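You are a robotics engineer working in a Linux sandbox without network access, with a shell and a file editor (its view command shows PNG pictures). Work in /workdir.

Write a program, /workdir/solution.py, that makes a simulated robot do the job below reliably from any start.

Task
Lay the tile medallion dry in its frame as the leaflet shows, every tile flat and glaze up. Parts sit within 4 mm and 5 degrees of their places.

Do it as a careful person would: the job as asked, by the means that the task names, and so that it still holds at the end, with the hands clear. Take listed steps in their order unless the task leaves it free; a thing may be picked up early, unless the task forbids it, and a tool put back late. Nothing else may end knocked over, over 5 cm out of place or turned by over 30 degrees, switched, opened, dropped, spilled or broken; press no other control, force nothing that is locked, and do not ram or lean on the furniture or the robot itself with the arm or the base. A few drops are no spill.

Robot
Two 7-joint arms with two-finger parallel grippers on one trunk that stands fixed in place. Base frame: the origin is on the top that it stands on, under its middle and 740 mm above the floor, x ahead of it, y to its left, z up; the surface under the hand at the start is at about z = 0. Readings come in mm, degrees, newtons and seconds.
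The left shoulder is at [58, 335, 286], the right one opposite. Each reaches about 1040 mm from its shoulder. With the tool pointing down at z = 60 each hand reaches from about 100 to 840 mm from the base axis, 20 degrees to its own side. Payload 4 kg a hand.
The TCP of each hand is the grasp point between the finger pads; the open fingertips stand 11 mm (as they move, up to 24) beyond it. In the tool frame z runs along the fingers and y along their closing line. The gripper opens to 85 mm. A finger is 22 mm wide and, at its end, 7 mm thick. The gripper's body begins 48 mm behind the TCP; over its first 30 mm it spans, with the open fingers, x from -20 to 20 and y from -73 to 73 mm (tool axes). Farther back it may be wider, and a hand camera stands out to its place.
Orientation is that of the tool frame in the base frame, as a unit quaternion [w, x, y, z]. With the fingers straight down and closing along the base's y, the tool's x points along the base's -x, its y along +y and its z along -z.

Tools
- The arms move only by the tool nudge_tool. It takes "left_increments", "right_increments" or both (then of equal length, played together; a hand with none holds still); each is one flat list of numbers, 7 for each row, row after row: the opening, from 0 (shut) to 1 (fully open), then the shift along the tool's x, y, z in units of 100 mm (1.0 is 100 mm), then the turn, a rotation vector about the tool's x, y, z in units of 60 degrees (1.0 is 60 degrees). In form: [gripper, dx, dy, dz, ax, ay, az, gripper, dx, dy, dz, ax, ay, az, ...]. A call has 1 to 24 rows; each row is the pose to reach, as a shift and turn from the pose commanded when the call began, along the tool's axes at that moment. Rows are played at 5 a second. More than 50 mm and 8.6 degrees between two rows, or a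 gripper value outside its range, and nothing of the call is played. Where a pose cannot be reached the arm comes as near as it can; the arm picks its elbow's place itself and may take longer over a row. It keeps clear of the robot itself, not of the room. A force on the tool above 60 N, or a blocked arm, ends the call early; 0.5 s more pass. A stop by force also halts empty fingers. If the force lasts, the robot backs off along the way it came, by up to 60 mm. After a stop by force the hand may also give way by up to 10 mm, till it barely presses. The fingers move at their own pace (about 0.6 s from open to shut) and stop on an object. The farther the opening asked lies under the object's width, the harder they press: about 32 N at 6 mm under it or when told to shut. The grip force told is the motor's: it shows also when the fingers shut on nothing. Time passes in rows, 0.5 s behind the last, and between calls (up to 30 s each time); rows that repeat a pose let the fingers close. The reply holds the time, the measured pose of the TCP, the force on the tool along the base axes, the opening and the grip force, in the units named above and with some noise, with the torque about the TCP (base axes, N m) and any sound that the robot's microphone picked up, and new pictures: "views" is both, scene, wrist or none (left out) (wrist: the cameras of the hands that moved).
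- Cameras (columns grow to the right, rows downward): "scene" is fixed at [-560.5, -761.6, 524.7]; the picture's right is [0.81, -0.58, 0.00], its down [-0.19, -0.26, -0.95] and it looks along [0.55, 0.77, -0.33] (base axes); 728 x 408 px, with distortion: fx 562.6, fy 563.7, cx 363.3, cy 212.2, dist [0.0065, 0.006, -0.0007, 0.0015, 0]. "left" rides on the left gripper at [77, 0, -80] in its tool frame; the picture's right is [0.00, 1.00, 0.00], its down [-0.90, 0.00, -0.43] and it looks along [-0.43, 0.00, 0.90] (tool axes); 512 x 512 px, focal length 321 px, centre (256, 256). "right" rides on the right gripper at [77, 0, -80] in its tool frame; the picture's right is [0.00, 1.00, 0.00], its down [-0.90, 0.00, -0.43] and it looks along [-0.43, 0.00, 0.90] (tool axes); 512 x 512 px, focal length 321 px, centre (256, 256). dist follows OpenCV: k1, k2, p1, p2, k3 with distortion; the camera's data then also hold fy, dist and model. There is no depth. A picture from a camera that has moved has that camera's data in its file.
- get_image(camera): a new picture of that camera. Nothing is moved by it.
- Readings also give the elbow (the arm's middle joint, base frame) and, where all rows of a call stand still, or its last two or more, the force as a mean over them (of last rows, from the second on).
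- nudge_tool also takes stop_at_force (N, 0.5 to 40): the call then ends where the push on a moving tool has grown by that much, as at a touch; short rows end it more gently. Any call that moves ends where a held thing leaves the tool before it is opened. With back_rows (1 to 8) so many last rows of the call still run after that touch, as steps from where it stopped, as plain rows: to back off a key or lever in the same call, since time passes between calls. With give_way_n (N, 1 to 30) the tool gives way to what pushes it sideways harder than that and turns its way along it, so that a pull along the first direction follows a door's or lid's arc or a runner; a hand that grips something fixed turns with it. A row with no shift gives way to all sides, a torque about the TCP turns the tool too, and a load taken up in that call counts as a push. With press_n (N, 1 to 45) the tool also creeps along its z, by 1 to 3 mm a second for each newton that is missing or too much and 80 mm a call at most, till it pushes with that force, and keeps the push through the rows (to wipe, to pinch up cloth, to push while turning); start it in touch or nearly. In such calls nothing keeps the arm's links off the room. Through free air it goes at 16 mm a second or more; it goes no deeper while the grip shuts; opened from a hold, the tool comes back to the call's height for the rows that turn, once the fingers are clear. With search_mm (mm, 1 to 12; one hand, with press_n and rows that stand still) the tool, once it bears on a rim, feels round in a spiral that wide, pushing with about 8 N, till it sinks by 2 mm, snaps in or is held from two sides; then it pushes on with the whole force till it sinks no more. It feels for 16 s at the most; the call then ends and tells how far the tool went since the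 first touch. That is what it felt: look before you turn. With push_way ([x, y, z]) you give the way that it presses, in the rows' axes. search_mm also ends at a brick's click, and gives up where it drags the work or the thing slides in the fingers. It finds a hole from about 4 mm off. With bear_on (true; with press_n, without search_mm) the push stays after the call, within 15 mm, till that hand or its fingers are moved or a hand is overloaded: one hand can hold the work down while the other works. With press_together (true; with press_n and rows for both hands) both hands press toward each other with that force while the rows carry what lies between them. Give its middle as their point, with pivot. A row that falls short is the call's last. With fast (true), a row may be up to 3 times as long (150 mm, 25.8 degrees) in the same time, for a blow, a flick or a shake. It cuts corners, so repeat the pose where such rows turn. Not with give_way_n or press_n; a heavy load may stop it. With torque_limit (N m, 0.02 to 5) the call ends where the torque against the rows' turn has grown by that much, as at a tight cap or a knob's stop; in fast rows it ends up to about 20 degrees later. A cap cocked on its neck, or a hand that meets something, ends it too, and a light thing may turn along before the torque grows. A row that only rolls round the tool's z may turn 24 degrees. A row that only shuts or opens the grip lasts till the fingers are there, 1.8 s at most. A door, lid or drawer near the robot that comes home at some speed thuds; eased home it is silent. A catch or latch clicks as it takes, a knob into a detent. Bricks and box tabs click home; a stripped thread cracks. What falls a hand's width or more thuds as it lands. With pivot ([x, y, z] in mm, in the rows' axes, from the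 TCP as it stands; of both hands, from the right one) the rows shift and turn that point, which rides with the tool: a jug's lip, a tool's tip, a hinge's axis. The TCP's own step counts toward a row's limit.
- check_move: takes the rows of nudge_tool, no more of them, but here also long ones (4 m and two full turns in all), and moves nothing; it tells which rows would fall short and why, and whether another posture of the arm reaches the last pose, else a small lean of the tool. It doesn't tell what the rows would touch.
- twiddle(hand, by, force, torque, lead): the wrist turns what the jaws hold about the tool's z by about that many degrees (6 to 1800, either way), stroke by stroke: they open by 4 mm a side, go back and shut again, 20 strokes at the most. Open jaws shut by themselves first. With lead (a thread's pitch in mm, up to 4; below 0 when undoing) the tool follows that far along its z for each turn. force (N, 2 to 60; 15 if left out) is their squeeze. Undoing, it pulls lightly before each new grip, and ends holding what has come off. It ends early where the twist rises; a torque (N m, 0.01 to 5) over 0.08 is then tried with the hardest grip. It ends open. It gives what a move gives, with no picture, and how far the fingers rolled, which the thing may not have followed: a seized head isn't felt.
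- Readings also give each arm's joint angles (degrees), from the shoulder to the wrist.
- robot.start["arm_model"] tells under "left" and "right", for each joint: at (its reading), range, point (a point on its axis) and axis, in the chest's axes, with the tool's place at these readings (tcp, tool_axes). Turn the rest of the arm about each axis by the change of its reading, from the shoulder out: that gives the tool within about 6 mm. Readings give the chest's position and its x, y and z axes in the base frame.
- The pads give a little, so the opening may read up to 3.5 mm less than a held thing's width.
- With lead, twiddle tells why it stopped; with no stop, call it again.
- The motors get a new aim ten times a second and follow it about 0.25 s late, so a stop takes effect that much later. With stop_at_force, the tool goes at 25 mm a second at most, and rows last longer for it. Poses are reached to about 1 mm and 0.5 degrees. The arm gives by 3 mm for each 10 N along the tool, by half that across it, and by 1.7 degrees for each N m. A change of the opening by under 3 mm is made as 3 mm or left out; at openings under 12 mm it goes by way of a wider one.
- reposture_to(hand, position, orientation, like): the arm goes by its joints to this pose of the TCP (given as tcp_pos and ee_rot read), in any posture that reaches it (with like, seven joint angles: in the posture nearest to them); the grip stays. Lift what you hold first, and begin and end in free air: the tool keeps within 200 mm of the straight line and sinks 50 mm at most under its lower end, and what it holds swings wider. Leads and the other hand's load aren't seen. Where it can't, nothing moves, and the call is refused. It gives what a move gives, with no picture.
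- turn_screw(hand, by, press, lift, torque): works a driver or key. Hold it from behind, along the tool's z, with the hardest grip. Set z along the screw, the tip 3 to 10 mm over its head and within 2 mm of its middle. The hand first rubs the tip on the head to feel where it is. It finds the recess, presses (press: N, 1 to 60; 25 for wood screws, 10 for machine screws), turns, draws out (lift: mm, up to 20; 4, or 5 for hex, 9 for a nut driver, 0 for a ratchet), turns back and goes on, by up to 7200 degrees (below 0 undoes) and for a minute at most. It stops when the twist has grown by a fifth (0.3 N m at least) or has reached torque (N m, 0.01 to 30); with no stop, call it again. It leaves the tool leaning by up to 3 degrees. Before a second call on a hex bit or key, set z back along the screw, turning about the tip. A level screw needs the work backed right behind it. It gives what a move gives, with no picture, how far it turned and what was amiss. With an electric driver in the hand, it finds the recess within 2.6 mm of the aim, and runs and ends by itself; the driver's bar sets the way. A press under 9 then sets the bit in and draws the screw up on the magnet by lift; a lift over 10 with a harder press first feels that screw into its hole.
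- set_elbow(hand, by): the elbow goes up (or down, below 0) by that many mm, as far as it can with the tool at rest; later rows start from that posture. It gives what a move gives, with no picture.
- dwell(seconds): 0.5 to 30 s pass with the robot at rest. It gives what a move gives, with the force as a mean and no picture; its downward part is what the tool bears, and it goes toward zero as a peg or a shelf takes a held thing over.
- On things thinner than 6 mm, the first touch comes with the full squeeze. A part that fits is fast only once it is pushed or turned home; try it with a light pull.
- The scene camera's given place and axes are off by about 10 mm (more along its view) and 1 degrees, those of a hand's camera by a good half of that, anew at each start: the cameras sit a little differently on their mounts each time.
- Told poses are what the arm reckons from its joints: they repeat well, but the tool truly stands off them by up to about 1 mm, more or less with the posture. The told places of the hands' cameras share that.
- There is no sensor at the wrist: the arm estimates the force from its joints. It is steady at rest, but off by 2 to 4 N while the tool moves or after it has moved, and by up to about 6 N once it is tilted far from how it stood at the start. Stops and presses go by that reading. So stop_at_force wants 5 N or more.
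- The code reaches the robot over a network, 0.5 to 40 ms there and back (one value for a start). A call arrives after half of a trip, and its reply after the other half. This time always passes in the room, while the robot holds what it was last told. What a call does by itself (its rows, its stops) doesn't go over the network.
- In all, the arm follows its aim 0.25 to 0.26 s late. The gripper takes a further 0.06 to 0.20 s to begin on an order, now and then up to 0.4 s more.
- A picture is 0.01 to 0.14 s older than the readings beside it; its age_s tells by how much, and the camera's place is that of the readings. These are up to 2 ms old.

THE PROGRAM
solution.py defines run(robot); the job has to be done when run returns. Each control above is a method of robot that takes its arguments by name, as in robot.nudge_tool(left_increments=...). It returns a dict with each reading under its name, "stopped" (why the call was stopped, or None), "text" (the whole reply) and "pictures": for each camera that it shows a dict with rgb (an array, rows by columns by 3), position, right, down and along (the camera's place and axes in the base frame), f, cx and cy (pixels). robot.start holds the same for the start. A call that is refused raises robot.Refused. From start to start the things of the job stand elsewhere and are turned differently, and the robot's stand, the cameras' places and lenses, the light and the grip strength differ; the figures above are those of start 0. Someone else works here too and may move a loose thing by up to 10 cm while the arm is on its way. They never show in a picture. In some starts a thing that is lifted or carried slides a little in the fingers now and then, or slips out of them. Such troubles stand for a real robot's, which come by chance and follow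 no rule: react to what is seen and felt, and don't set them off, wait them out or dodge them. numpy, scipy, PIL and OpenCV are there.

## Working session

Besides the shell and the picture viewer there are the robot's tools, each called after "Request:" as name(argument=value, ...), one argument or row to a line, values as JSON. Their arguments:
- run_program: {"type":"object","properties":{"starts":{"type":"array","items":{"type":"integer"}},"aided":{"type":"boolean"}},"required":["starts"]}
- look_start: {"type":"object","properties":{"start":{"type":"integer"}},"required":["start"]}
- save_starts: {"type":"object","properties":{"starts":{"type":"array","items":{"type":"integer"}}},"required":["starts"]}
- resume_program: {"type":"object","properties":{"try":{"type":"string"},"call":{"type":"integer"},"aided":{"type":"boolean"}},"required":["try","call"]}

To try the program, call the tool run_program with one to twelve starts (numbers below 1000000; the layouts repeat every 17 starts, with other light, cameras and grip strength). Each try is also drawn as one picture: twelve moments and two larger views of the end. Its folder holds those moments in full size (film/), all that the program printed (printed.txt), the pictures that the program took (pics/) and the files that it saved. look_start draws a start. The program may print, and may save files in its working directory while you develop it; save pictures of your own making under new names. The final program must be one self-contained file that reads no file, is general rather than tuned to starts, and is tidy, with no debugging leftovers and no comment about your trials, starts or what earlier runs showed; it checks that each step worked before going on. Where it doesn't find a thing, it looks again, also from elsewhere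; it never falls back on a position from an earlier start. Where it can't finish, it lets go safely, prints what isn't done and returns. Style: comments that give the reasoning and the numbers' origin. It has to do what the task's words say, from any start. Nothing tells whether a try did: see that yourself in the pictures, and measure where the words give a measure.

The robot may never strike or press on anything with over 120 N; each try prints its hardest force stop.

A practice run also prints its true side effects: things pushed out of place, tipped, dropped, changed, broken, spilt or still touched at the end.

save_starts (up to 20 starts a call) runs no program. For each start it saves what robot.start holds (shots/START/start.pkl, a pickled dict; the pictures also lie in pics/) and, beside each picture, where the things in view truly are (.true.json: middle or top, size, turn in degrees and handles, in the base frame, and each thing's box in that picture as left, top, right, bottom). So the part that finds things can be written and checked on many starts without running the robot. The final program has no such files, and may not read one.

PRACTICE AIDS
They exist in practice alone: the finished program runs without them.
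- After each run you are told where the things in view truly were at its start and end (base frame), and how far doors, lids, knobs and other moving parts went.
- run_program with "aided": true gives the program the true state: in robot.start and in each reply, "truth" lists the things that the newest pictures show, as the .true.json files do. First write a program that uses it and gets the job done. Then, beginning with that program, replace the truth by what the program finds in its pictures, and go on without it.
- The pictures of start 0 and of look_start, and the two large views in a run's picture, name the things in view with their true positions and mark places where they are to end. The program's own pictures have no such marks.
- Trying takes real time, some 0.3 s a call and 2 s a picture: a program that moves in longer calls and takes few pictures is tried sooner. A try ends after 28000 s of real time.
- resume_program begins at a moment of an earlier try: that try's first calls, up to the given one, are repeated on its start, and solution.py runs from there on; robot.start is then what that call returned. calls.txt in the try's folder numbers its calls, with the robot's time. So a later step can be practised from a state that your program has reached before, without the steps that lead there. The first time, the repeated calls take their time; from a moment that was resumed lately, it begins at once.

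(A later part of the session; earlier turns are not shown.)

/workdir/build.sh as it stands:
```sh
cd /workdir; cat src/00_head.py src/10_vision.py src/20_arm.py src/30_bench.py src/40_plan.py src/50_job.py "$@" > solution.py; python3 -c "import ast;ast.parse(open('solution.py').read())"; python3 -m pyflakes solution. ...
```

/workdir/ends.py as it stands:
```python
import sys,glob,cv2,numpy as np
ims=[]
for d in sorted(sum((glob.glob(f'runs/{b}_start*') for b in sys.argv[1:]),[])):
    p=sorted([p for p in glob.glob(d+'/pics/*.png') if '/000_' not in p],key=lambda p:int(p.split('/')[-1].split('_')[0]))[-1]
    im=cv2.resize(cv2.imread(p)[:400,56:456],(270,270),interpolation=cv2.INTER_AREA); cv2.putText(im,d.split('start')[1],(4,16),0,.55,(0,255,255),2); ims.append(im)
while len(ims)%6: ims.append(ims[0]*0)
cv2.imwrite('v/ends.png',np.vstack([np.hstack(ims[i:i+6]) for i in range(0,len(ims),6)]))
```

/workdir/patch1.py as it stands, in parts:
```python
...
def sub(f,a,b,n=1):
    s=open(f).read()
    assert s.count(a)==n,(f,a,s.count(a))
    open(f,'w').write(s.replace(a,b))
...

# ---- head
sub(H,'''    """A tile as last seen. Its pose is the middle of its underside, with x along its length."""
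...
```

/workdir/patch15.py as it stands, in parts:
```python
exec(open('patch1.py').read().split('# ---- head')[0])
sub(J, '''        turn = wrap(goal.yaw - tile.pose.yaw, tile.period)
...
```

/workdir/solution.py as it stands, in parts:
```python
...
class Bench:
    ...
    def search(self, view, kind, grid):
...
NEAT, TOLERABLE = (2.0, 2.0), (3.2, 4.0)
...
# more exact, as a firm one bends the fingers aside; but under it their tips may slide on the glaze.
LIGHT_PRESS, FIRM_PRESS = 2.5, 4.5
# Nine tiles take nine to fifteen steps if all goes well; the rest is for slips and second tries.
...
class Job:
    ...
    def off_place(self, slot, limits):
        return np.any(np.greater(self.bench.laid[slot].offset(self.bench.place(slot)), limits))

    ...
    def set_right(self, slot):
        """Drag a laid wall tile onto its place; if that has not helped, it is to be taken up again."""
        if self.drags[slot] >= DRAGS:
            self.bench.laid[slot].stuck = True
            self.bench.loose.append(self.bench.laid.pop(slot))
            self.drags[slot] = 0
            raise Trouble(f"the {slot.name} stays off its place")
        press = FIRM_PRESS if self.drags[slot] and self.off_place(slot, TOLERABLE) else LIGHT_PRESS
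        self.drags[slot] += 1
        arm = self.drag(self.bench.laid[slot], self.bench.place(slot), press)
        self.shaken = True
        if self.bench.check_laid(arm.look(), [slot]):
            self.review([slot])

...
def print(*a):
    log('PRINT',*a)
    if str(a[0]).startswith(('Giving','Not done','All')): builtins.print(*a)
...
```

Request:
run_program(
  starts=[70009,70018,70008,70020,70007],
  aided=true,
)

```text
start 70009: the program ran to its end; ended at 841 s after 626 calls; force stops 0; side effects: none; picture: runs/032_start70009/film.png
truly, at the start (base frame, mm): blue star tile middle [499.0, -84.0, 5.0], turned -6.0 degrees; green wall tile middle [229.0, 606.0, 5.0], turned 120.0 degrees; brown pencil tile middle [249.0, 412.0, 10.0], turned 93.0 degrees; cream wall tile middle [152.0, -19.0, 5.0], turned 179.0 degrees; brown pencil tile middle [381.0, 519.0, 10.0], turned 76.0 degrees; green wall tile middle [340.0, -121.0, 5.0], turned -33.0 degrees; brown pencil tile middle [152.0, -125.0, 10.0], turned -164.0 degrees; cream wall tile middle [154.0, 406.0, 5.0], turned 10.0 degrees; brown pencil tile middle [315.0, -286.0, 10.0], turned 14.0 degrees; leaflet middle [596.0, 258.0, 133.0], turned -95.0 degrees
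truly, at the end (base frame, mm): blue star tile middle [310.0, 160.0, 17.0], turned 90.0 degrees; green wall tile middle [260.0, 185.0, 17.0], turned -90.0 degrees; brown pencil tile middle [317.0, 242.0, 22.0], turned 0.0 degrees; cream wall tile middle [334.0, 209.0, 17.0], turned 180.0 degrees; brown pencil tile middle [302.0, 78.0, 22.0], turned 0.0 degrees; green wall tile middle [360.0, 135.0, 17.0], turned -90.0 degrees; brown pencil tile middle [392.0, 152.0, 22.0], turned -90.0 degrees; cream wall tile middle [285.0, 111.0, 17.0], turned 180.0 degrees; brown pencil tile middle [228.0, 167.0, 22.0], turned 90.0 degrees
All nine tiles lie in their places.

start 70018: the program ran to its end; ended at 782 s after 593 calls; force stops 0; side effects: none; picture: runs/032_start70018/film.png
truly, at the start (base frame, mm): blue star tile middle [399.0, -14.0, 5.0], turned -96.0 degrees; green wall tile middle [790.0, 258.0, 5.0], turned 95.0 degrees; brown pencil tile middle [533.0, -80.0, 10.0], turned -33.0 degrees; cream wall tile middle [366.0, 210.0, 5.0], turned 134.0 degrees; brown pencil tile middle [779.0, 34.0, 10.0], turned 35.0 degrees; green wall tile middle [173.0, 286.0, 5.0], turned 60.0 degrees; brown pencil tile middle [293.0, 50.0, 10.0], turned -48.0 degrees; cream wall tile middle [942.0, 188.0, 5.0], turned -141.0 degrees; brown pencil tile middle [164.0, 52.0, 10.0], turned -67.0 degrees; leaflet middle [594.0, -250.0, 133.0], turned -178.0 degrees
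truly, at the end (base frame, mm): blue star tile middle [561.0, 90.0, 17.0], turned 180.0 degrees; green wall tile middle [585.0, 140.0, 17.0], turned 180.0 degrees; brown pencil tile middle [553.0, 8.0, 22.0], turned 0.0 degrees; cream wall tile middle [610.0, 66.0, 17.0], turned 90.0 degrees; brown pencil tile middle [477.0, 98.0, 22.0], turned 90.0 degrees; green wall tile middle [536.0, 41.0, 17.0], turned 0.0 degrees; brown pencil tile middle [642.0, 82.0, 22.0], turned -90.0 degrees; cream wall tile middle [511.0, 115.0, 17.0], turned -90.0 degrees; brown pencil tile middle [567.0, 172.0, 22.0], turned 0.0 degrees
All nine tiles lie in their places.

start 70008: the program ran to its end; ended at 660 s after 511 calls; force stops 0; side effects: none; picture: runs/032_start70008/film.png
truly, at the start (base frame, mm): blue star tile middle [306.0, -1.0, 5.0], turned 78.0 degrees; green wall tile middle [206.0, 387.0, 5.0], turned 135.0 degrees; brown pencil tile middle [449.0, 457.0, 10.0], turned -172.0 degrees; cream wall tile middle [474.0, 123.0, 5.0], turned 107.0 degrees; brown pencil tile middle [197.0, 587.0, 10.0], turned -109.0 degrees; green wall tile middle [114.0, -104.0, 5.0], turned -148.0 degrees; brown pencil tile middle [451.0, -184.0, 10.0], turned 2.0 degrees; cream wall tile middle [455.0, 356.0, 5.0], turned 44.0 degrees; brown pencil tile middle [350.0, -274.0, 10.0], turned 135.0 degrees; leaflet middle [629.0, 210.0, 133.0], turned -91.0 degrees
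truly, at the end (base frame, mm): blue star tile middle [310.0, 160.0, 17.0], turned 0.0 degrees; green wall tile middle [261.0, 185.0, 17.0], turned 90.0 degrees; brown pencil tile middle [318.0, 241.0, 22.0], turned 180.0 degrees; cream wall tile middle [286.0, 110.0, 17.0], turned 0.0 degrees; brown pencil tile middle [303.0, 78.0, 22.0], turned 180.0 degrees; green wall tile middle [360.0, 135.0, 17.0], turned -90.0 degrees; brown pencil tile middle [392.0, 152.0, 22.0], turned 90.0 degrees; cream wall tile middle [335.0, 210.0, 17.0], turned 0.0 degrees; brown pencil tile middle [229.0, 167.0, 22.0], turned -90.0 degrees
All nine tiles lie in their places.

start 70020: the program ran to its end; ended at 755 s after 560 calls; force stops 0; side effects: none; picture: runs/032_start70020/film.png
truly, at the start (base frame, mm): blue star tile middle [369.0, -26.0, 5.0], turned -176.0 degrees; green wall tile middle [145.0, 418.0, 5.0], turned -2.0 degrees; brown pencil tile middle [309.0, 488.0, 10.0], turned 155.0 degrees; cream wall tile middle [99.0, 168.0, 5.0], turned 40.0 degrees; brown pencil tile middle [470.0, 585.0, 10.0], turned 6.0 degrees; green wall tile middle [301.0, 61.0, 5.0], turned -165.0 degrees; brown pencil tile middle [207.0, -260.0, 10.0], turned 154.0 degrees; cream wall tile middle [190.0, 590.0, 5.0], turned 11.0 degrees; brown pencil tile middle [175.0, -70.0, 10.0], turned -135.0 degrees; leaflet middle [603.0, 294.0, 133.0], turned -83.0 degrees
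truly, at the end (base frame, mm): blue star tile middle [311.0, 261.0, 17.0], turned -180.0 degrees; green wall tile middle [259.0, 286.0, 17.0], turned -90.0 degrees; brown pencil tile middle [303.0, 178.0, 22.0], turned -180.0 degrees; cream wall tile middle [336.0, 310.0, 17.0], turned 0.0 degrees; brown pencil tile middle [392.0, 252.0, 22.0], turned 90.0 degrees; green wall tile middle [360.0, 235.0, 17.0], turned -90.0 degrees; brown pencil tile middle [227.0, 268.0, 22.0], turned -90.0 degrees; cream wall tile middle [285.0, 212.0, 17.0], turned 0.0 degrees; brown pencil tile middle [317.0, 342.0, 22.0], turned 0.0 degrees
All nine tiles lie in their places.

start 70007: the program ran to its end; ended at 903 s after 646 calls; force stops 0; side effects: none; picture: runs/032_start70007/film.png
truly, at the start (base frame, mm): blue star tile middle [434.0, -145.0, 5.0], turned 39.0 degrees; green wall tile middle [289.0, 232.0, 5.0], turned 103.0 degrees; brown pencil tile middle [191.0, 480.0, 10.0], turned -175.0 degrees; cream wall tile middle [178.0, -178.0, 5.0], turned 162.0 degrees; brown pencil tile middle [90.0, 159.0, 10.0], turned 100.0 degrees; green wall tile middle [246.0, -277.0, 5.0], turned -4.0 degrees; brown pencil tile middle [264.0, -341.0, 10.0], turned 9.0 degrees; cream wall tile middle [444.0, 333.0, 5.0], turned 38.0 degrees; brown pencil tile middle [397.0, -464.0, 10.0], turned 48.0 degrees; leaflet middle [612.0, 18.0, 133.0], turned -85.0 degrees
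truly, at the end (base frame, mm): blue star tile middle [311.0, 10.0, 17.0], turned 90.0 degrees; green wall tile middle [260.0, 34.0, 17.0], turned 90.0 degrees; brown pencil tile middle [303.0, -72.0, 22.0], turned 0.0 degrees; cream wall tile middle [335.0, 59.0, 17.0], turned 180.0 degrees; brown pencil tile middle [392.0, 2.0, 22.0], turned 90.0 degrees; green wall tile middle [360.0, -15.0, 17.0], turned -90.0 degrees; brown pencil tile middle [228.0, 17.0, 22.0], turned 90.0 degrees; cream wall tile middle [285.0, -40.0, 17.0], turned 0.0 degrees; brown pencil tile middle [317.0, 91.0, 22.0], turned 180.0 degrees
All nine tiles lie in their places.
```

```bash
cd /workdir && sh build.sh && cp solution.py old/final_d.py && python3 - <<'EOF'
import glob,re
for f in sorted(glob.glob('runs/032*/out.txt')):
    print(f,end='')
    L=open(f).read().split('\n'); s=''
    for i,l in enumerate(L):
        if 'PRINT' in l: s+='\n   '+l[:130]
        if 'PUSH' in l: s+='\n PUSH '+l.split('to')[1]
        if 'DRAG' in l:
            nxt=[x for x in L[i+1:i+9] if 'laid' in x or 'find' in x or 'pick' in x]
            m=nxt and re.search(r'laid (.*?) tile\s+(\w*\s*\[.*?\] \S+)',nxt[0])
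            s+=' -'+l[-3]+'> '+(m.group(1)[:7]+re.sub(r'\s+',' ',m.group(2)) if m else '?')
    print(s)
EOF
```

```text
2132 solution.py
runs/032_start70007/out.txt
 PUSH  [ 4.3 -7.9] 2.2 -4> upper g[ 4.4 -8. ] 0.8 -2> upper g[ 1.4 -1.6] 0.4
 PUSH  [ 7.3 -6.1] -2.3 -4> star[ 6.5 -5. ] -1.3 -2> star[-0.6 -0.3] -0.6
 PUSH  [-5.8 -4.7] -2.1 -4> left cr[-5.6 -2.5] -1.2 -2> left cr[-1. 0.5] -0.9
 PUSH  [-4.3 -5.3] 2.8 -4> lower g[-5.1 -3.8] 1.0 -2> lower g[-2. 1.1] 0.3 -2> lower g[ 0.2 -0.2] 0.4
 PUSH  [ 5.6 -8.1] -2.2 -4> right c[ 6.7 -5.7] -1.7 -2> right c[ 2.8 -1.4] -3.3 -4> right c[ 0.7 -1.1] -2.1 -2> right c[ 0.7 -1.1] -2.2
   [537 754s v97] PRINT Setback: the left arm was stopped (stopped in row 3 (left hand): the held thing left the tool; the commanded 
   [568 788s v102] PRINT Setback: the right pencil tile stopped 18 mm over the floor.
   [600 835s v105] PRINT Setback: the left arm was stopped (stopped in row 3 (left hand): the held thing left the tool; the commanded
   [646 903s v112] PRINT All nine tiles lie in their places.
runs/032_start70008/out.txt
 PUSH  [ 5.9 -8.6] -2.1 -4> upper g[ 4.9 -8.2] -1.5 -2> upper g[-1.3 0.2] -0.6
 PUSH  [ 5.8 -5.3] 3.4 -4> star[ 4.1 -4.3] 1.6 -2> star[-0.8 -0.3] 0.5
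 PUSH  [-5.5  7. ] -2.8 -4> left cr[-6.1 5.9] -2.1 -2> left cr[-2.1 2. ] -2.2 -2> left cr[-0.5 0.8] -1.6
 PUSH  [-5. -6.] -2.2 -4> lower g[-5.4 -5.4] -2.0 -2> lower g[-1.4 0.7] -0.6
 PUSH  [ 4.2 -4.7] 4.6 -4> right c[ 4.7 -4.3] 1.7 -2> right c[-0.5 -1.5] 0.7
   [511 660s v96] PRINT All nine tiles lie in their places.
runs/032_start70009/out.txt
 PUSH  [-5.8 -8.8] 0.6 -4> upper g[-6.3 -8.6] 0.3 -2> upper g[-1.3 0.1] 0.1
   [137 200s v32] PRINT Setback: the right arm was stopped (stopped in row 9 (right hand): the held thing left the tool; the commande
   [153 219s v36] PRINT Setback: from close by, the star tile lies otherwise than it seemed to.
 PUSH  [ 7.9 -6. ] 1.0 -4> star[ 8.2 -6.3] 1.5 -2> star[-0.8 -0.1] 0.2
 PUSH  [-8.6 -6.9] 3.0 -4> left cr[-10.1 -5.5] 2.4 -2> left cr[-2.4 -0.5] 1.9 -2> left cr[-2.3 -0.5] 1.9 -2> left cr[-2.2 -0.5] 2.0
 PUSH  [-7.9 -5.7] 0.9 -4> lower g[-7.9 -4.6] 0.5 -2> lower g[-2.8 0.5] 0.4 -2> lower g[-2.8 0.4] 0.4 -2> lower g[-2.4 0.4] 0.6
 PUSH  [ 4.4 -4.9] -3.0 -4> right c[ 4.1 -4.5] -1.3 -2> right c[-1.3 -0.5] -0.3
   [626 840s v113] PRINT All nine tiles lie in their places.
runs/032_start70018/out.txt
 PUSH  [ 6.5 -5.3] 4.1 -4> upper g[ 6. -5.] 1.5 -2> upper g[-1.5 0.6] 0.6
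 PUSH  [-8.4 -5.7] -0.3 -4> star[-9.5 -5.5] -0.3 -2> star[-2.3 -0.4] -0.3 -2> star[-0.8 -0.4] -0.3
   [236 326s v46] PRINT Setback: the right arm was stopped (stopped in row 13 (right hand): the held thing left the tool; the command -2> left cr[-1.6 -0.3] -0.9
 PUSH  [-5.5 -4.8] 0.9 -4> lower g[-6.2 -3.5] 0.5 -2> lower g[-2.9 0.6] 0.2 -2> lower g[-2.6 0.5] 0.2 -2> lower g[-1.3 0.3] 0.2
   [361 489s v68] PRINT Setback: the cream tile is no longer where it was seen.
   [417 560s v77] PRINT Setback: the left arm was stopped (stopped in row 5 (left hand): the held thing left the tool; the commanded  -2> right c[-0.9 -1.2] -0.8
   [593 782s v106] PRINT All nine tiles lie in their places.
runs/032_start70020/out.txt
 PUSH  [ 4.3 -7.7] -0.3 -4> upper g[ 3.6 -8.2] -0.1 -2> upper g[-1.2 0.9] -0.2
 PUSH  [ 4.2 -4.8] 3.7 -4> star[ 2.5 -4.4] 1.0 -2> star[-1.6 1.5] 0.5
 PUSH  [-5.3  8.3] -2.0 -4> left cr[-6.1 8.5] -1.6 -2> left cr[-0.6 2.4] -0.8 -2> left cr[-0.2 1.8] -0.8
 PUSH  [ 7.7 -4.4] -0.1 -4> lower g[ 4.6 -3.9] 0.2 -2> lower g[-1.3 -0.8] 0.3
 PUSH  [ 4.6 -6.6] 4.0 -4> right c[ 2.8 -4.5] 0.6 -2> right c[-1.6 -0.3] 0.7 -2> right c[ 1.9 -0.1] 0.9
   [560 755s v102] PRINT All nine tiles lie in their places.
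```

```bash
cd /workdir && cat > patch16.py <<'EOF'
exec(open('patch1.py').read().split('# ---- head')[0])
sub(J, "LIGHT_PRESS, FIRM_PRESS = 2.5, 4.5", "LIGHT_PRESS, FIRM_PRESS = 2.5, 4.0")
sub(J, "press = FIRM_PRESS if self.drags[slot] and self.off_place(slot, TOLERABLE) else LIGHT_PRESS", "press = FIRM_PRESS if self.drags[slot] else LIGHT_PRESS")
EOF
python3 patch16.py && sh build.sh && awk 'length>120' solution.py; cp solution.py old/final_e.py; rm -rf old/src_final_e; cp -r src old/src_final_e
```

```text
2132 solution.py
```

Request:
run_program(
  starts=[70010,70011,70012,70013,70014,70015],
)

```text
start 70010: the program ran to its end; ended at 605 s after 454 calls; force stops 0; side effects: none; picture: runs/033_start70010/film.png
truly, at the start (base frame, mm): blue star tile middle [335.0, -302.0, 5.0], turned 166.0 degrees; green wall tile middle [248.0, 134.0, 5.0], turned -84.0 degrees; brown pencil tile middle [42.0, 214.0, 10.0], turned -37.0 degrees; cream wall tile middle [157.0, -307.0, 5.0], turned -88.0 degrees; brown pencil tile middle [297.0, 346.0, 10.0], turned 174.0 degrees; green wall tile middle [429.0, -307.0, 5.0], turned 107.0 degrees; brown pencil tile middle [333.0, -445.0, 10.0], turned 153.0 degrees; cream wall tile middle [394.0, 133.0, 5.0], turned 8.0 degrees; brown pencil tile middle [268.0, -302.0, 10.0], turned 90.0 degrees; leaflet middle [567.0, -7.0, 133.0], turned -91.0 degrees
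truly, at the end (base frame, mm): blue star tile middle [261.0, -90.0, 17.0], turned -90.0 degrees; green wall tile middle [310.0, -115.0, 17.0], turned -90.0 degrees; brown pencil tile middle [267.0, -8.0, 22.0], turned 180.0 degrees; cream wall tile middle [236.0, -140.0, 17.0], turned -180.0 degrees; brown pencil tile middle [252.0, -172.0, 22.0], turned -180.0 degrees; green wall tile middle [211.0, -66.0, 17.0], turned -90.0 degrees; brown pencil tile middle [178.0, -82.0, 22.0], turned -90.0 degrees; cream wall tile middle [285.0, -40.0, 17.0], turned 180.0 degrees; brown pencil tile middle [342.0, -98.0, 22.0], turned 90.0 degrees
Setback: the green tile is no longer where it was seen.
All nine tiles lie in their places.

start 70011: the program ran to its end; ended at 594 s after 458 calls; force stops 0; side effects: none; picture: runs/033_start70011/film.png
truly, at the start (base frame, mm): blue star tile middle [61.0, 77.0, 5.0], turned -173.0 degrees; green wall tile middle [566.0, 252.0, 5.0], turned -15.0 degrees; brown pencil tile middle [712.0, 1.0, 10.0], turned -13.0 degrees; cream wall tile middle [279.0, 76.0, 5.0], turned -142.0 degrees; brown pencil tile middle [751.0, 124.0, 10.0], turned 119.0 degrees; green wall tile middle [318.0, -103.0, 5.0], turned -68.0 degrees; brown pencil tile middle [152.0, 229.0, 10.0], turned 108.0 degrees; cream wall tile middle [728.0, 305.0, 5.0], turned 85.0 degrees; brown pencil tile middle [300.0, -7.0, 10.0], turned 177.0 degrees; leaflet middle [514.0, -291.0, 133.0], turned -178.0 degrees
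truly, at the end (base frame, mm): blue star tile middle [510.0, 40.0, 17.0], turned -90.0 degrees; green wall tile middle [535.0, 89.0, 17.0], turned 0.0 degrees; brown pencil tile middle [592.0, 32.0, 22.0], turned -90.0 degrees; cream wall tile middle [461.0, 64.0, 17.0], turned -90.0 degrees; brown pencil tile middle [518.0, 122.0, 22.0], turned 180.0 degrees; green wall tile middle [486.0, -10.0, 17.0], turned 0.0 degrees; brown pencil tile middle [429.0, 47.0, 22.0], turned 90.0 degrees; cream wall tile middle [560.0, 15.0, 17.0], turned 90.0 degrees; brown pencil tile middle [502.0, -43.0, 22.0], turned -180.0 degrees
Setback: the right arm was stopped (stopped in row 3 (right hand): the held thing left the tool; the commanded pose is now the measured one).
Setback: the right arm was stopped (stopped in row 4 (right hand): the held thing left the tool; the commanded pose is now the measured one).
All nine tiles lie in their places.

start 70012: the program ran to its end; ended at 576 s after 438 calls; force stops 0; side effects: none; picture: runs/033_start70012/film.png
truly, at the start (base frame, mm): blue star tile middle [492.0, -77.0, 5.0], turned 31.0 degrees; green wall tile middle [256.0, 157.0, 5.0], turned -46.0 degrees; brown pencil tile middle [323.0, 408.0, 10.0], turned 176.0 degrees; cream wall tile middle [227.0, -263.0, 5.0], turned -152.0 degrees; brown pencil tile middle [438.0, 136.0, 10.0], turned -12.0 degrees; green wall tile middle [402.0, -385.0, 5.0], turned -82.0 degrees; brown pencil tile middle [230.0, -376.0, 10.0], turned 2.0 degrees; cream wall tile middle [532.0, 269.0, 5.0], turned -128.0 degrees; brown pencil tile middle [222.0, -439.0, 10.0], turned 179.0 degrees; leaflet middle [653.0, -79.0, 133.0], turned -93.0 degrees
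truly, at the end (base frame, mm): blue star tile middle [311.0, -39.0, 17.0], turned 180.0 degrees; green wall tile middle [360.0, -64.0, 17.0], turned -90.0 degrees; brown pencil tile middle [317.0, 42.0, 22.0], turned -180.0 degrees; cream wall tile middle [335.0, 11.0, 17.0], turned -180.0 degrees; brown pencil tile middle [392.0, -48.0, 22.0], turned -90.0 degrees; green wall tile middle [261.0, -15.0, 17.0], turned 90.0 degrees; brown pencil tile middle [302.0, -121.0, 22.0], turned 0.0 degrees; cream wall tile middle [286.0, -89.0, 17.0], turned -180.0 degrees; brown pencil tile middle [228.0, -32.0, 22.0], turned -90.0 degrees
Setback: the pencil tile is no longer where it was seen.
All nine tiles lie in their places.

start 70013: the program ran to its end; ended at 619 s after 480 calls; force stops 0; side effects: none; picture: runs/033_start70013/film.png
truly, at the start (base frame, mm): blue star tile middle [522.0, -127.0, 5.0], turned 161.0 degrees; green wall tile middle [790.0, -28.0, 5.0], turned 24.0 degrees; brown pencil tile middle [675.0, 97.0, 10.0], turned 104.0 degrees; cream wall tile middle [327.0, 101.0, 5.0], turned -146.0 degrees; brown pencil tile middle [931.0, 159.0, 10.0], turned -75.0 degrees; green wall tile middle [342.0, -35.0, 5.0], turned -102.0 degrees; brown pencil tile middle [197.0, -41.0, 10.0], turned -94.0 degrees; cream wall tile middle [752.0, 158.0, 5.0], turned -97.0 degrees; brown pencil tile middle [62.0, 150.0, 10.0], turned 0.0 degrees; leaflet middle [452.0, -299.0, 133.0], turned 177.0 degrees
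truly, at the end (base frame, mm): blue star tile middle [510.0, 40.0, 17.0], turned -180.0 degrees; green wall tile middle [534.0, 90.0, 17.0], turned 0.0 degrees; brown pencil tile middle [503.0, -42.0, 22.0], turned -180.0 degrees; cream wall tile middle [560.0, 16.0, 17.0], turned -90.0 degrees; brown pencil tile middle [429.0, 47.0, 22.0], turned -90.0 degrees; green wall tile middle [485.0, -9.0, 17.0], turned 0.0 degrees; brown pencil tile middle [517.0, 123.0, 22.0], turned 0.0 degrees; cream wall tile middle [460.0, 64.0, 17.0], turned -90.0 degrees; brown pencil tile middle [591.0, 32.0, 22.0], turned -90.0 degrees; leaflet middle [452.0, -299.0, 133.0], turned 177.0 degrees
Setback: the cream tile is no longer where it was seen.
Setback: the left arm was stopped (stopped in row 3 (left hand): the held thing left the tool; the commanded pose is now the measured one).
All nine tiles lie in their places.

start 70014: the program ran to its end; ended at 511 s after 391 calls; force stops 0; side effects: none; picture: runs/033_start70014/film.png
truly, at the start (base frame, mm): blue star tile middle [206.0, -198.0, 5.0], turned -137.0 degrees; green wall tile middle [291.0, 469.0, 5.0], turned -136.0 degrees; brown pencil tile middle [268.0, 267.0, 10.0], turned 137.0 degrees; cream wall tile middle [72.0, -141.0, 5.0], turned -94.0 degrees; brown pencil tile middle [293.0, 366.0, 10.0], turned -12.0 degrees; green wall tile middle [437.0, -51.0, 5.0], turned -102.0 degrees; brown pencil tile middle [335.0, -377.0, 10.0], turned -178.0 degrees; cream wall tile middle [68.0, 117.0, 5.0], turned -146.0 degrees; brown pencil tile middle [426.0, -256.0, 10.0], turned 4.0 degrees; leaflet middle [612.0, 75.0, 133.0], turned -89.0 degrees
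truly, at the end (base frame, mm): blue star tile middle [260.0, 10.0, 17.0], turned -90.0 degrees; green wall tile middle [210.0, 34.0, 17.0], turned 90.0 degrees; brown pencil tile middle [343.0, 3.0, 22.0], turned 90.0 degrees; cream wall tile middle [235.0, -40.0, 17.0], turned 0.0 degrees; brown pencil tile middle [252.0, -73.0, 22.0], turned 0.0 degrees; green wall tile middle [310.0, -15.0, 17.0], turned -90.0 degrees; brown pencil tile middle [178.0, 18.0, 22.0], turned -90.0 degrees; cream wall tile middle [285.0, 60.0, 17.0], turned -180.0 degrees; brown pencil tile middle [268.0, 92.0, 22.0], turned 0.0 degrees
All nine tiles lie in their places.

start 70015: the program ran to its end; ended at 528 s after 410 calls; force stops 0; side effects: none; picture: runs/033_start70015/film.png
truly, at the start (base frame, mm): blue star tile middle [306.0, 62.0, 5.0], turned 97.0 degrees; green wall tile middle [214.0, 432.0, 5.0], turned -111.0 degrees; brown pencil tile middle [427.0, 510.0, 10.0], turned 65.0 degrees; cream wall tile middle [490.0, 259.0, 5.0], turned 91.0 degrees; brown pencil tile middle [152.0, 544.0, 10.0], turned -9.0 degrees; green wall tile middle [341.0, -69.0, 5.0], turned 91.0 degrees; brown pencil tile middle [313.0, -181.0, 10.0], turned -25.0 degrees; cream wall tile middle [235.0, 710.0, 5.0], turned 14.0 degrees; brown pencil tile middle [153.0, 53.0, 10.0], turned 99.0 degrees; leaflet middle [647.0, 251.0, 133.0], turned -89.0 degrees
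truly, at the end (base frame, mm): blue star tile middle [311.0, 260.0, 17.0], turned 0.0 degrees; green wall tile middle [260.0, 284.0, 17.0], turned -90.0 degrees; brown pencil tile middle [317.0, 343.0, 22.0], turned 0.0 degrees; cream wall tile middle [285.0, 210.0, 17.0], turned 0.0 degrees; brown pencil tile middle [302.0, 178.0, 22.0], turned 180.0 degrees; green wall tile middle [360.0, 235.0, 17.0], turned 90.0 degrees; brown pencil tile middle [228.0, 268.0, 22.0], turned 90.0 degrees; cream wall tile middle [335.0, 310.0, 17.0], turned 0.0 degrees; brown pencil tile middle [392.0, 252.0, 22.0], turned 90.0 degrees
All nine tiles lie in their places.
```

```bash
cd /workdir && cmp solution.py old/final_e.py && cmp solution.py runs/033_start70010/solution.py && echo same && ls -d runs/03[3-9]* && python3 ends.py 033
```

```text
same
runs/033_start70010
runs/033_start70011
runs/033_start70012
runs/033_start70013
runs/033_start70014
runs/033_start70015
```

View /workdir/v/ends.png

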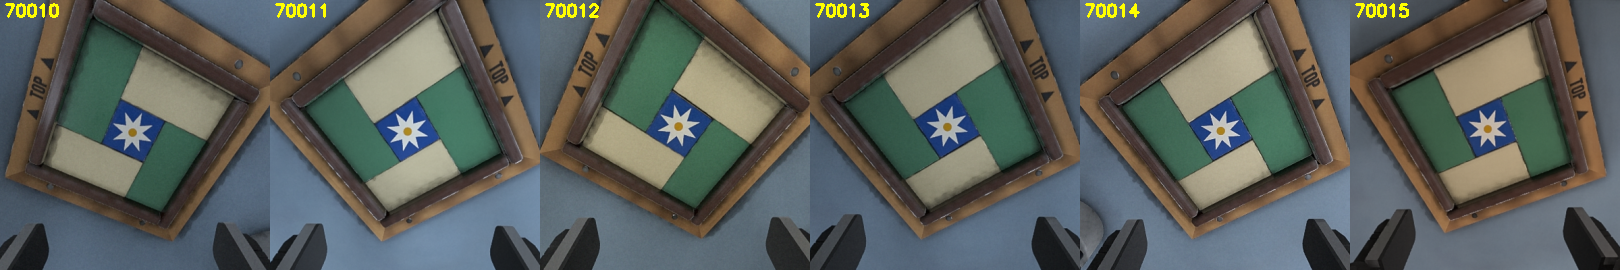

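Request:
run_program(
  starts=[70016,70017,70021,70022,70023,70024],
)

```text
start 70016: the program ran to its end; ended at 593 s after 465 calls; force stops 0; side effects: none; picture: runs/034_start70016/film.png
truly, at the start (base frame, mm): blue star tile middle [419.0, 108.0, 5.0], turned 101.0 degrees; green wall tile middle [201.0, 307.0, 5.0], turned -5.0 degrees; brown pencil tile middle [381.0, 401.0, 10.0], turned -135.0 degrees; cream wall tile middle [361.0, -82.0, 5.0], turned -88.0 degrees; brown pencil tile middle [276.0, 530.0, 10.0], turned 5.0 degrees; green wall tile middle [275.0, -163.0, 5.0], turned 108.0 degrees; brown pencil tile middle [375.0, -396.0, 10.0], turned -24.0 degrees; cream wall tile middle [199.0, 426.0, 5.0], turned -2.0 degrees; brown pencil tile middle [-4.0, -200.0, 10.0], turned 81.0 degrees; leaflet middle [578.0, 115.0, 133.0], turned -94.0 degrees
truly, at the end (base frame, mm): blue star tile middle [261.0, 110.0, 17.0], turned -90.0 degrees; green wall tile middle [310.0, 86.0, 17.0], turned 90.0 degrees; brown pencil tile middle [268.0, 192.0, 22.0], turned 180.0 degrees; cream wall tile middle [285.0, 160.0, 17.0], turned -180.0 degrees; brown pencil tile middle [178.0, 118.0, 22.0], turned -90.0 degrees; green wall tile middle [210.0, 135.0, 17.0], turned 90.0 degrees; brown pencil tile middle [342.0, 102.0, 22.0], turned 90.0 degrees; cream wall tile middle [236.0, 61.0, 17.0], turned 0.0 degrees; brown pencil tile middle [253.0, 29.0, 22.0], turned -180.0 degrees
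Setback: the right arm was stopped (stopped in row 3 (right hand): the held thing left the tool; the commanded pose is now the measured one).
Setback: the pencil tile is no longer where it was seen.
All nine tiles lie in their places.

start 70017: the program ran to its end; ended at 550 s after 430 calls; force stops 0; side effects: none; picture: runs/034_start70017/film.png
truly, at the start (base frame, mm): blue star tile middle [135.0, 92.0, 5.0], turned 66.0 degrees; green wall tile middle [475.0, 370.0, 5.0], turned -151.0 degrees; brown pencil tile middle [283.0, 423.0, 10.0], turned 87.0 degrees; cream wall tile middle [331.0, -329.0, 5.0], turned 32.0 degrees; brown pencil tile middle [225.0, 606.0, 10.0], turned -1.0 degrees; green wall tile middle [342.0, -58.0, 5.0], turned -136.0 degrees; brown pencil tile middle [115.0, -126.0, 10.0], turned -42.0 degrees; cream wall tile middle [199.0, 358.0, 5.0], turned -20.0 degrees; brown pencil tile middle [371.0, -164.0, 10.0], turned 4.0 degrees; leaflet middle [613.0, 72.0, 133.0], turned -89.0 degrees
truly, at the end (base frame, mm): blue star tile middle [311.0, 160.0, 17.0], turned 0.0 degrees; green wall tile middle [260.0, 185.0, 17.0], turned 90.0 degrees; brown pencil tile middle [227.0, 167.0, 22.0], turned 90.0 degrees; cream wall tile middle [285.0, 110.0, 17.0], turned 0.0 degrees; brown pencil tile middle [302.0, 78.0, 22.0], turned 0.0 degrees; green wall tile middle [360.0, 136.0, 17.0], turned -90.0 degrees; brown pencil tile middle [318.0, 242.0, 22.0], turned -1.0 degrees; cream wall tile middle [335.0, 210.0, 17.0], turned 0.0 degrees; brown pencil tile middle [393.0, 152.0, 22.0], turned -90.0 degrees
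Setback: the green tile is no longer where it was seen.
All nine tiles lie in their places.

start 70021: the program ran to its end; ended at 504 s after 387 calls; force stops 0; side effects: none; picture: runs/034_start70021/film.png
truly, at the start (base frame, mm): blue star tile middle [271.0, -324.0, 5.0], turned 123.0 degrees; brown pencil tile middle [335.0, 350.0, 10.0], turned 155.0 degrees; cream wall tile middle [156.0, -31.0, 5.0], turned 176.0 degrees; brown pencil tile middle [167.0, 535.0, 10.0], turned 90.0 degrees; green wall tile middle [268.0, -124.0, 5.0], turned -95.0 degrees; brown pencil tile middle [412.0, -173.0, 10.0], turned 8.0 degrees; cream wall tile middle [394.0, 496.0, 5.0], turned 100.0 degrees; brown pencil tile middle [200.0, -235.0, 10.0], turned 16.0 degrees; leaflet middle [660.0, 96.0, 133.0], turned -91.0 degrees
truly, at the end (base frame, mm): blue star tile middle [311.0, 110.0, 17.0], turned 90.0 degrees; green wall tile middle [360.0, 85.0, 17.0], turned -90.0 degrees; brown pencil tile middle [228.0, 118.0, 22.0], turned 90.0 degrees; cream wall tile middle [335.0, 159.0, 17.0], turned 180.0 degrees; brown pencil tile middle [303.0, 28.0, 22.0], turned 0.0 degrees; green wall tile middle [261.0, 135.0, 17.0], turned -90.0 degrees; brown pencil tile middle [392.0, 102.0, 22.0], turned -90.0 degrees; cream wall tile middle [285.0, 60.0, 17.0], turned 0.0 degrees; brown pencil tile middle [317.0, 192.0, 22.0], turned 0.0 degrees
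All nine tiles lie in their places.

start 70022: the program ran to its end; ended at 561 s after 411 calls; force stops 0; side effects: none; picture: runs/034_start70022/film.png
truly, at the start (base frame, mm): blue star tile middle [370.0, -231.0, 5.0], turned 73.0 degrees; brown pencil tile middle [247.0, 450.0, 10.0], turned 173.0 degrees; green wall tile middle [510.0, -297.0, 5.0], turned -88.0 degrees; brown pencil tile middle [242.0, -363.0, 10.0], turned -41.0 degrees; cream wall tile middle [113.0, 157.0, 5.0], turned -102.0 degrees; brown pencil tile middle [239.0, -492.0, 10.0], turned 27.0 degrees; leaflet middle [602.0, 17.0, 133.0], turned -83.0 degrees
truly, at the end (base frame, mm): blue star tile middle [310.0, -40.0, 17.0], turned 180.0 degrees; green wall tile middle [360.0, -65.0, 17.0], turned -90.0 degrees; brown pencil tile middle [392.0, -48.0, 22.0], turned -90.0 degrees; cream wall tile middle [285.0, -89.0, 17.0], turned 180.0 degrees; brown pencil tile middle [228.0, -33.0, 22.0], turned 90.0 degrees; green wall tile middle [260.0, -15.0, 17.0], turned -90.0 degrees; brown pencil tile middle [317.0, 42.0, 22.0], turned 0.0 degrees; cream wall tile middle [335.0, 9.0, 17.0], turned -180.0 degrees; brown pencil tile middle [302.0, -122.0, 22.0], turned 180.0 degrees
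All nine tiles lie in their places.

start 70023: the program ran to its end; ended at 602 s after 459 calls; force stops 0; side effects: none; picture: runs/034_start70023/film.png
truly, at the start (base frame, mm): blue star tile middle [311.0, -186.0, 5.0], turned 105.0 degrees; green wall tile middle [191.0, 485.0, 5.0], turned 28.0 degrees; brown pencil tile middle [457.0, 373.0, 10.0], turned -67.0 degrees; cream wall tile middle [372.0, 90.0, 5.0], turned -131.0 degrees; brown pencil tile middle [165.0, 645.0, 10.0], turned -162.0 degrees; green wall tile middle [214.0, 34.0, 5.0], turned -10.0 degrees; brown pencil tile middle [363.0, -27.0, 10.0], turned -178.0 degrees; cream wall tile middle [416.0, 578.0, 5.0], turned 20.0 degrees; brown pencil tile middle [97.0, -135.0, 10.0], turned -132.0 degrees; leaflet middle [666.0, 228.0, 133.0], turned -90.0 degrees
truly, at the end (base frame, mm): blue star tile middle [310.0, 260.0, 17.0], turned 90.0 degrees; green wall tile middle [261.0, 285.0, 17.0], turned 90.0 degrees; brown pencil tile middle [318.0, 342.0, 22.0], turned 0.0 degrees; cream wall tile middle [335.0, 310.0, 17.0], turned 180.0 degrees; brown pencil tile middle [303.0, 178.0, 22.0], turned 180.0 degrees; green wall tile middle [360.0, 235.0, 17.0], turned 90.0 degrees; brown pencil tile middle [393.0, 252.0, 22.0], turned -90.0 degrees; cream wall tile middle [286.0, 210.0, 17.0], turned 0.0 degrees; brown pencil tile middle [228.0, 267.0, 22.0], turned -90.0 degrees
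Setback: the cream tile is no longer where it was seen.
All nine tiles lie in their places.

start 70024: the program ran to its end; ended at 557 s after 419 calls; force stops 0; side effects: none; picture: runs/034_start70024/film.png
truly, at the start (base frame, mm): blue star tile middle [434.0, -145.0, 5.0], turned 39.0 degrees; green wall tile middle [289.0, 232.0, 5.0], turned 103.0 degrees; brown pencil tile middle [191.0, 480.0, 10.0], turned -175.0 degrees; cream wall tile middle [178.0, -178.0, 5.0], turned 162.0 degrees; brown pencil tile middle [90.0, 159.0, 10.0], turned 100.0 degrees; green wall tile middle [246.0, -277.0, 5.0], turned -4.0 degrees; brown pencil tile middle [264.0, -341.0, 10.0], turned 9.0 degrees; cream wall tile middle [444.0, 333.0, 5.0], turned 38.0 degrees; brown pencil tile middle [397.0, -464.0, 10.0], turned 48.0 degrees; leaflet middle [612.0, 18.0, 133.0], turned -85.0 degrees
truly, at the end (base frame, mm): blue star tile middle [311.0, 10.0, 17.0], turned 90.0 degrees; green wall tile middle [260.0, 34.0, 17.0], turned 90.0 degrees; brown pencil tile middle [302.0, -72.0, 22.0], turned -180.0 degrees; cream wall tile middle [334.0, 59.0, 17.0], turned 180.0 degrees; brown pencil tile middle [392.0, 2.0, 22.0], turned 90.0 degrees; green wall tile middle [360.0, -15.0, 17.0], turned -90.0 degrees; brown pencil tile middle [228.0, 17.0, 22.0], turned 90.0 degrees; cream wall tile middle [285.0, -40.0, 17.0], turned 0.0 degrees; brown pencil tile middle [316.0, 91.0, 22.0], turned 180.0 degrees
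Setback: the right arm was stopped (stopped in row 2 (right hand): the held thing left the tool; the commanded pose is now the measured one).
All nine tiles lie in their places.
```

Request:
run_program(
  starts=[70025,70026,70035,70036,70037],
)

```text
start 70025: the program ran to its end; ended at 503 s after 387 calls; force stops 0; side effects: none; picture: runs/035_start70025/film.png
truly, at the start (base frame, mm): blue star tile middle [306.0, -1.0, 5.0], turned 78.0 degrees; green wall tile middle [206.0, 387.0, 5.0], turned 135.0 degrees; brown pencil tile middle [449.0, 457.0, 10.0], turned -172.0 degrees; cream wall tile middle [474.0, 123.0, 5.0], turned 107.0 degrees; green wall tile middle [114.0, -104.0, 5.0], turned -148.0 degrees; brown pencil tile middle [451.0, -184.0, 10.0], turned 2.0 degrees; cream wall tile middle [455.0, 356.0, 5.0], turned 44.0 degrees; brown pencil tile middle [350.0, -274.0, 10.0], turned 135.0 degrees; leaflet middle [629.0, 210.0, 133.0], turned -91.0 degrees
truly, at the end (base frame, mm): blue star tile middle [311.0, 160.0, 17.0], turned 0.0 degrees; green wall tile middle [260.0, 185.0, 17.0], turned 90.0 degrees; brown pencil tile middle [318.0, 242.0, 22.0], turned 180.0 degrees; cream wall tile middle [285.0, 110.0, 17.0], turned 0.0 degrees; brown pencil tile middle [303.0, 77.0, 22.0], turned -180.0 degrees; green wall tile middle [360.0, 135.0, 17.0], turned -90.0 degrees; brown pencil tile middle [392.0, 152.0, 22.0], turned 90.0 degrees; cream wall tile middle [335.0, 210.0, 17.0], turned 0.0 degrees; brown pencil tile middle [228.0, 166.0, 22.0], turned -90.0 degrees
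All nine tiles lie in their places.

start 70026: the program ran to its end; ended at 623 s after 460 calls; force stops 0; side effects: none; picture: runs/035_start70026/film.png
truly, at the start (base frame, mm): blue star tile middle [499.0, -84.0, 5.0], turned -6.0 degrees; brown pencil tile middle [249.0, 412.0, 10.0], turned 93.0 degrees; cream wall tile middle [152.0, -19.0, 5.0], turned 179.0 degrees; brown pencil tile middle [381.0, 519.0, 10.0], turned 76.0 degrees; green wall tile middle [340.0, -121.0, 5.0], turned -33.0 degrees; brown pencil tile middle [152.0, -125.0, 10.0], turned -164.0 degrees; cream wall tile middle [154.0, 406.0, 5.0], turned 10.0 degrees; brown pencil tile middle [315.0, -286.0, 10.0], turned 14.0 degrees; leaflet middle [596.0, 258.0, 133.0], turned -95.0 degrees
truly, at the end (base frame, mm): blue star tile middle [310.0, 160.0, 17.0], turned 0.0 degrees; green wall tile middle [260.0, 184.0, 17.0], turned -90.0 degrees; brown pencil tile middle [318.0, 243.0, 22.0], turned 0.0 degrees; cream wall tile middle [335.0, 211.0, 17.0], turned -180.0 degrees; brown pencil tile middle [303.0, 77.0, 22.0], turned 0.0 degrees; green wall tile middle [360.0, 133.0, 17.0], turned -90.0 degrees; brown pencil tile middle [392.0, 152.0, 22.0], turned -90.0 degrees; cream wall tile middle [285.0, 110.0, 17.0], turned 180.0 degrees; brown pencil tile middle [228.0, 167.0, 22.0], turned 90.0 degrees
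All nine tiles lie in their places.

start 70035: the program ran to its end; ended at 657 s after 506 calls; force stops 0; side effects: none; picture: runs/035_start70035/film.png
truly, at the start (base frame, mm): blue star tile middle [399.0, -13.0, 5.0], turned -96.0 degrees; green wall tile middle [790.0, 258.0, 5.0], turned 95.0 degrees; brown pencil tile middle [533.0, -80.0, 10.0], turned -33.0 degrees; cream wall tile middle [366.0, 210.0, 5.0], turned 134.0 degrees; brown pencil tile middle [779.0, 34.0, 10.0], turned 35.0 degrees; green wall tile middle [172.0, 286.0, 5.0], turned 60.0 degrees; brown pencil tile middle [293.0, 51.0, 10.0], turned -48.0 degrees; cream wall tile middle [942.0, 189.0, 5.0], turned -141.0 degrees; brown pencil tile middle [164.0, 52.0, 10.0], turned -67.0 degrees; leaflet middle [595.0, -250.0, 133.0], turned -178.0 degrees
truly, at the end (base frame, mm): blue star tile middle [560.0, 89.0, 17.0], turned -180.0 degrees; green wall tile middle [585.0, 140.0, 17.0], turned -180.0 degrees; brown pencil tile middle [553.0, 8.0, 22.0], turned 0.0 degrees; cream wall tile middle [610.0, 65.0, 17.0], turned 90.0 degrees; brown pencil tile middle [478.0, 98.0, 22.0], turned 90.0 degrees; green wall tile middle [536.0, 40.0, 17.0], turned 0.0 degrees; brown pencil tile middle [642.0, 82.0, 22.0], turned -90.0 degrees; cream wall tile middle [511.0, 115.0, 17.0], turned -90.0 degrees; brown pencil tile middle [568.0, 172.0, 22.0], turned 0.0 degrees
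Setback: the pencil tile is no longer where it was seen.
Setback: the left arm was stopped (stopped in row 3 (left hand): the held thing left the tool; the commanded pose is now the measured one).
All nine tiles lie in their places.

start 70036: the program ran to its end; ended at 497 s after 383 calls; force stops 0; side effects: none; picture: runs/035_start70036/film.png
truly, at the start (base frame, mm): blue star tile middle [393.0, -209.0, 5.0], turned -59.0 degrees; green wall tile middle [257.0, 144.0, 5.0], turned -43.0 degrees; brown pencil tile middle [311.0, 429.0, 10.0], turned 51.0 degrees; cream wall tile middle [116.0, -188.0, 5.0], turned -96.0 degrees; brown pencil tile middle [460.0, 90.0, 10.0], turned -87.0 degrees; green wall tile middle [308.0, -323.0, 5.0], turned -15.0 degrees; brown pencil tile middle [188.0, -255.0, 10.0], turned -87.0 degrees; cream wall tile middle [266.0, 268.0, 5.0], turned -38.0 degrees; brown pencil tile middle [348.0, -489.0, 10.0], turned 141.0 degrees; leaflet middle [629.0, -94.0, 133.0], turned -92.0 degrees
truly, at the end (base frame, mm): blue star tile middle [310.0, -41.0, 17.0], turned 90.0 degrees; green wall tile middle [260.0, -15.0, 17.0], turned 90.0 degrees; brown pencil tile middle [303.0, -122.0, 22.0], turned 0.0 degrees; cream wall tile middle [285.0, -90.0, 17.0], turned 0.0 degrees; brown pencil tile middle [392.0, -47.0, 22.0], turned -90.0 degrees; green wall tile middle [360.0, -64.0, 17.0], turned -90.0 degrees; brown pencil tile middle [318.0, 42.0, 22.0], turned 0.0 degrees; cream wall tile middle [335.0, 10.0, 17.0], turned 180.0 degrees; brown pencil tile middle [228.0, -33.0, 22.0], turned -90.0 degrees
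All nine tiles lie in their places.

start 70037: the program ran to its end; ended at 603 s after 456 calls; force stops 0; side effects: none; picture: runs/035_start70037/film.png
truly, at the start (base frame, mm): blue star tile middle [369.0, -26.0, 5.0], turned -176.0 degrees; green wall tile middle [145.0, 418.0, 5.0], turned -2.0 degrees; brown pencil tile middle [309.0, 488.0, 10.0], turned 155.0 degrees; cream wall tile middle [99.0, 168.0, 5.0], turned 40.0 degrees; brown pencil tile middle [470.0, 585.0, 10.0], turned 7.0 degrees; green wall tile middle [301.0, 61.0, 5.0], turned -165.0 degrees; brown pencil tile middle [207.0, -260.0, 10.0], turned 154.0 degrees; cream wall tile middle [190.0, 590.0, 5.0], turned 11.0 degrees; brown pencil tile middle [175.0, -70.0, 10.0], turned -135.0 degrees; leaflet middle [603.0, 294.0, 133.0], turned -83.0 degrees
truly, at the end (base frame, mm): blue star tile middle [311.0, 260.0, 17.0], turned 180.0 degrees; green wall tile middle [260.0, 285.0, 17.0], turned -90.0 degrees; brown pencil tile middle [302.0, 178.0, 22.0], turned 180.0 degrees; cream wall tile middle [335.0, 310.0, 17.0], turned 0.0 degrees; brown pencil tile middle [393.0, 252.0, 22.0], turned 90.0 degrees; green wall tile middle [360.0, 235.0, 17.0], turned -90.0 degrees; brown pencil tile middle [228.0, 267.0, 22.0], turned -90.0 degrees; cream wall tile middle [286.0, 210.0, 17.0], turned 0.0 degrees; brown pencil tile middle [318.0, 343.0, 22.0], turned 180.0 degrees
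Setback: the left arm was stopped (stopped in row 4 (left hand): the held thing left the tool; the commanded pose is now the measured one).
All nine tiles lie in their places.
```

```bash
cd /workdir && python3 ends.py 034 035 && cmp solution.py runs/035_start70037/solution.py && echo "final file == tested file"; grep -n -i -E "open\(|pickle|truth|start [0-9]|trial|debug" solution.py; for k in "left the tool" "no longer where"; do echo "$k: $(cat runs/03[345]_start*/printed.txt | grep -c "$k") events in $(grep -l "$k" runs/03[345]_start*/printed.txt | wc -l) tries"; done; cat runs/03[345]_start*/printed.txt | cut -c1-40 | sort | uniq -c
```

```text
final file == tested file
left the tool: 7 events in 6 tries
no longer where: 7 events in 7 tries
     17 All nine tiles lie in their places.
      2 Setback: the cream tile is no longer whe
      2 Setback: the green tile is no longer whe
      3 Setback: the left arm was stopped (stopp
      3 Setback: the pencil tile is no longer wh
      4 Setback: the right arm was stopped (stop
```

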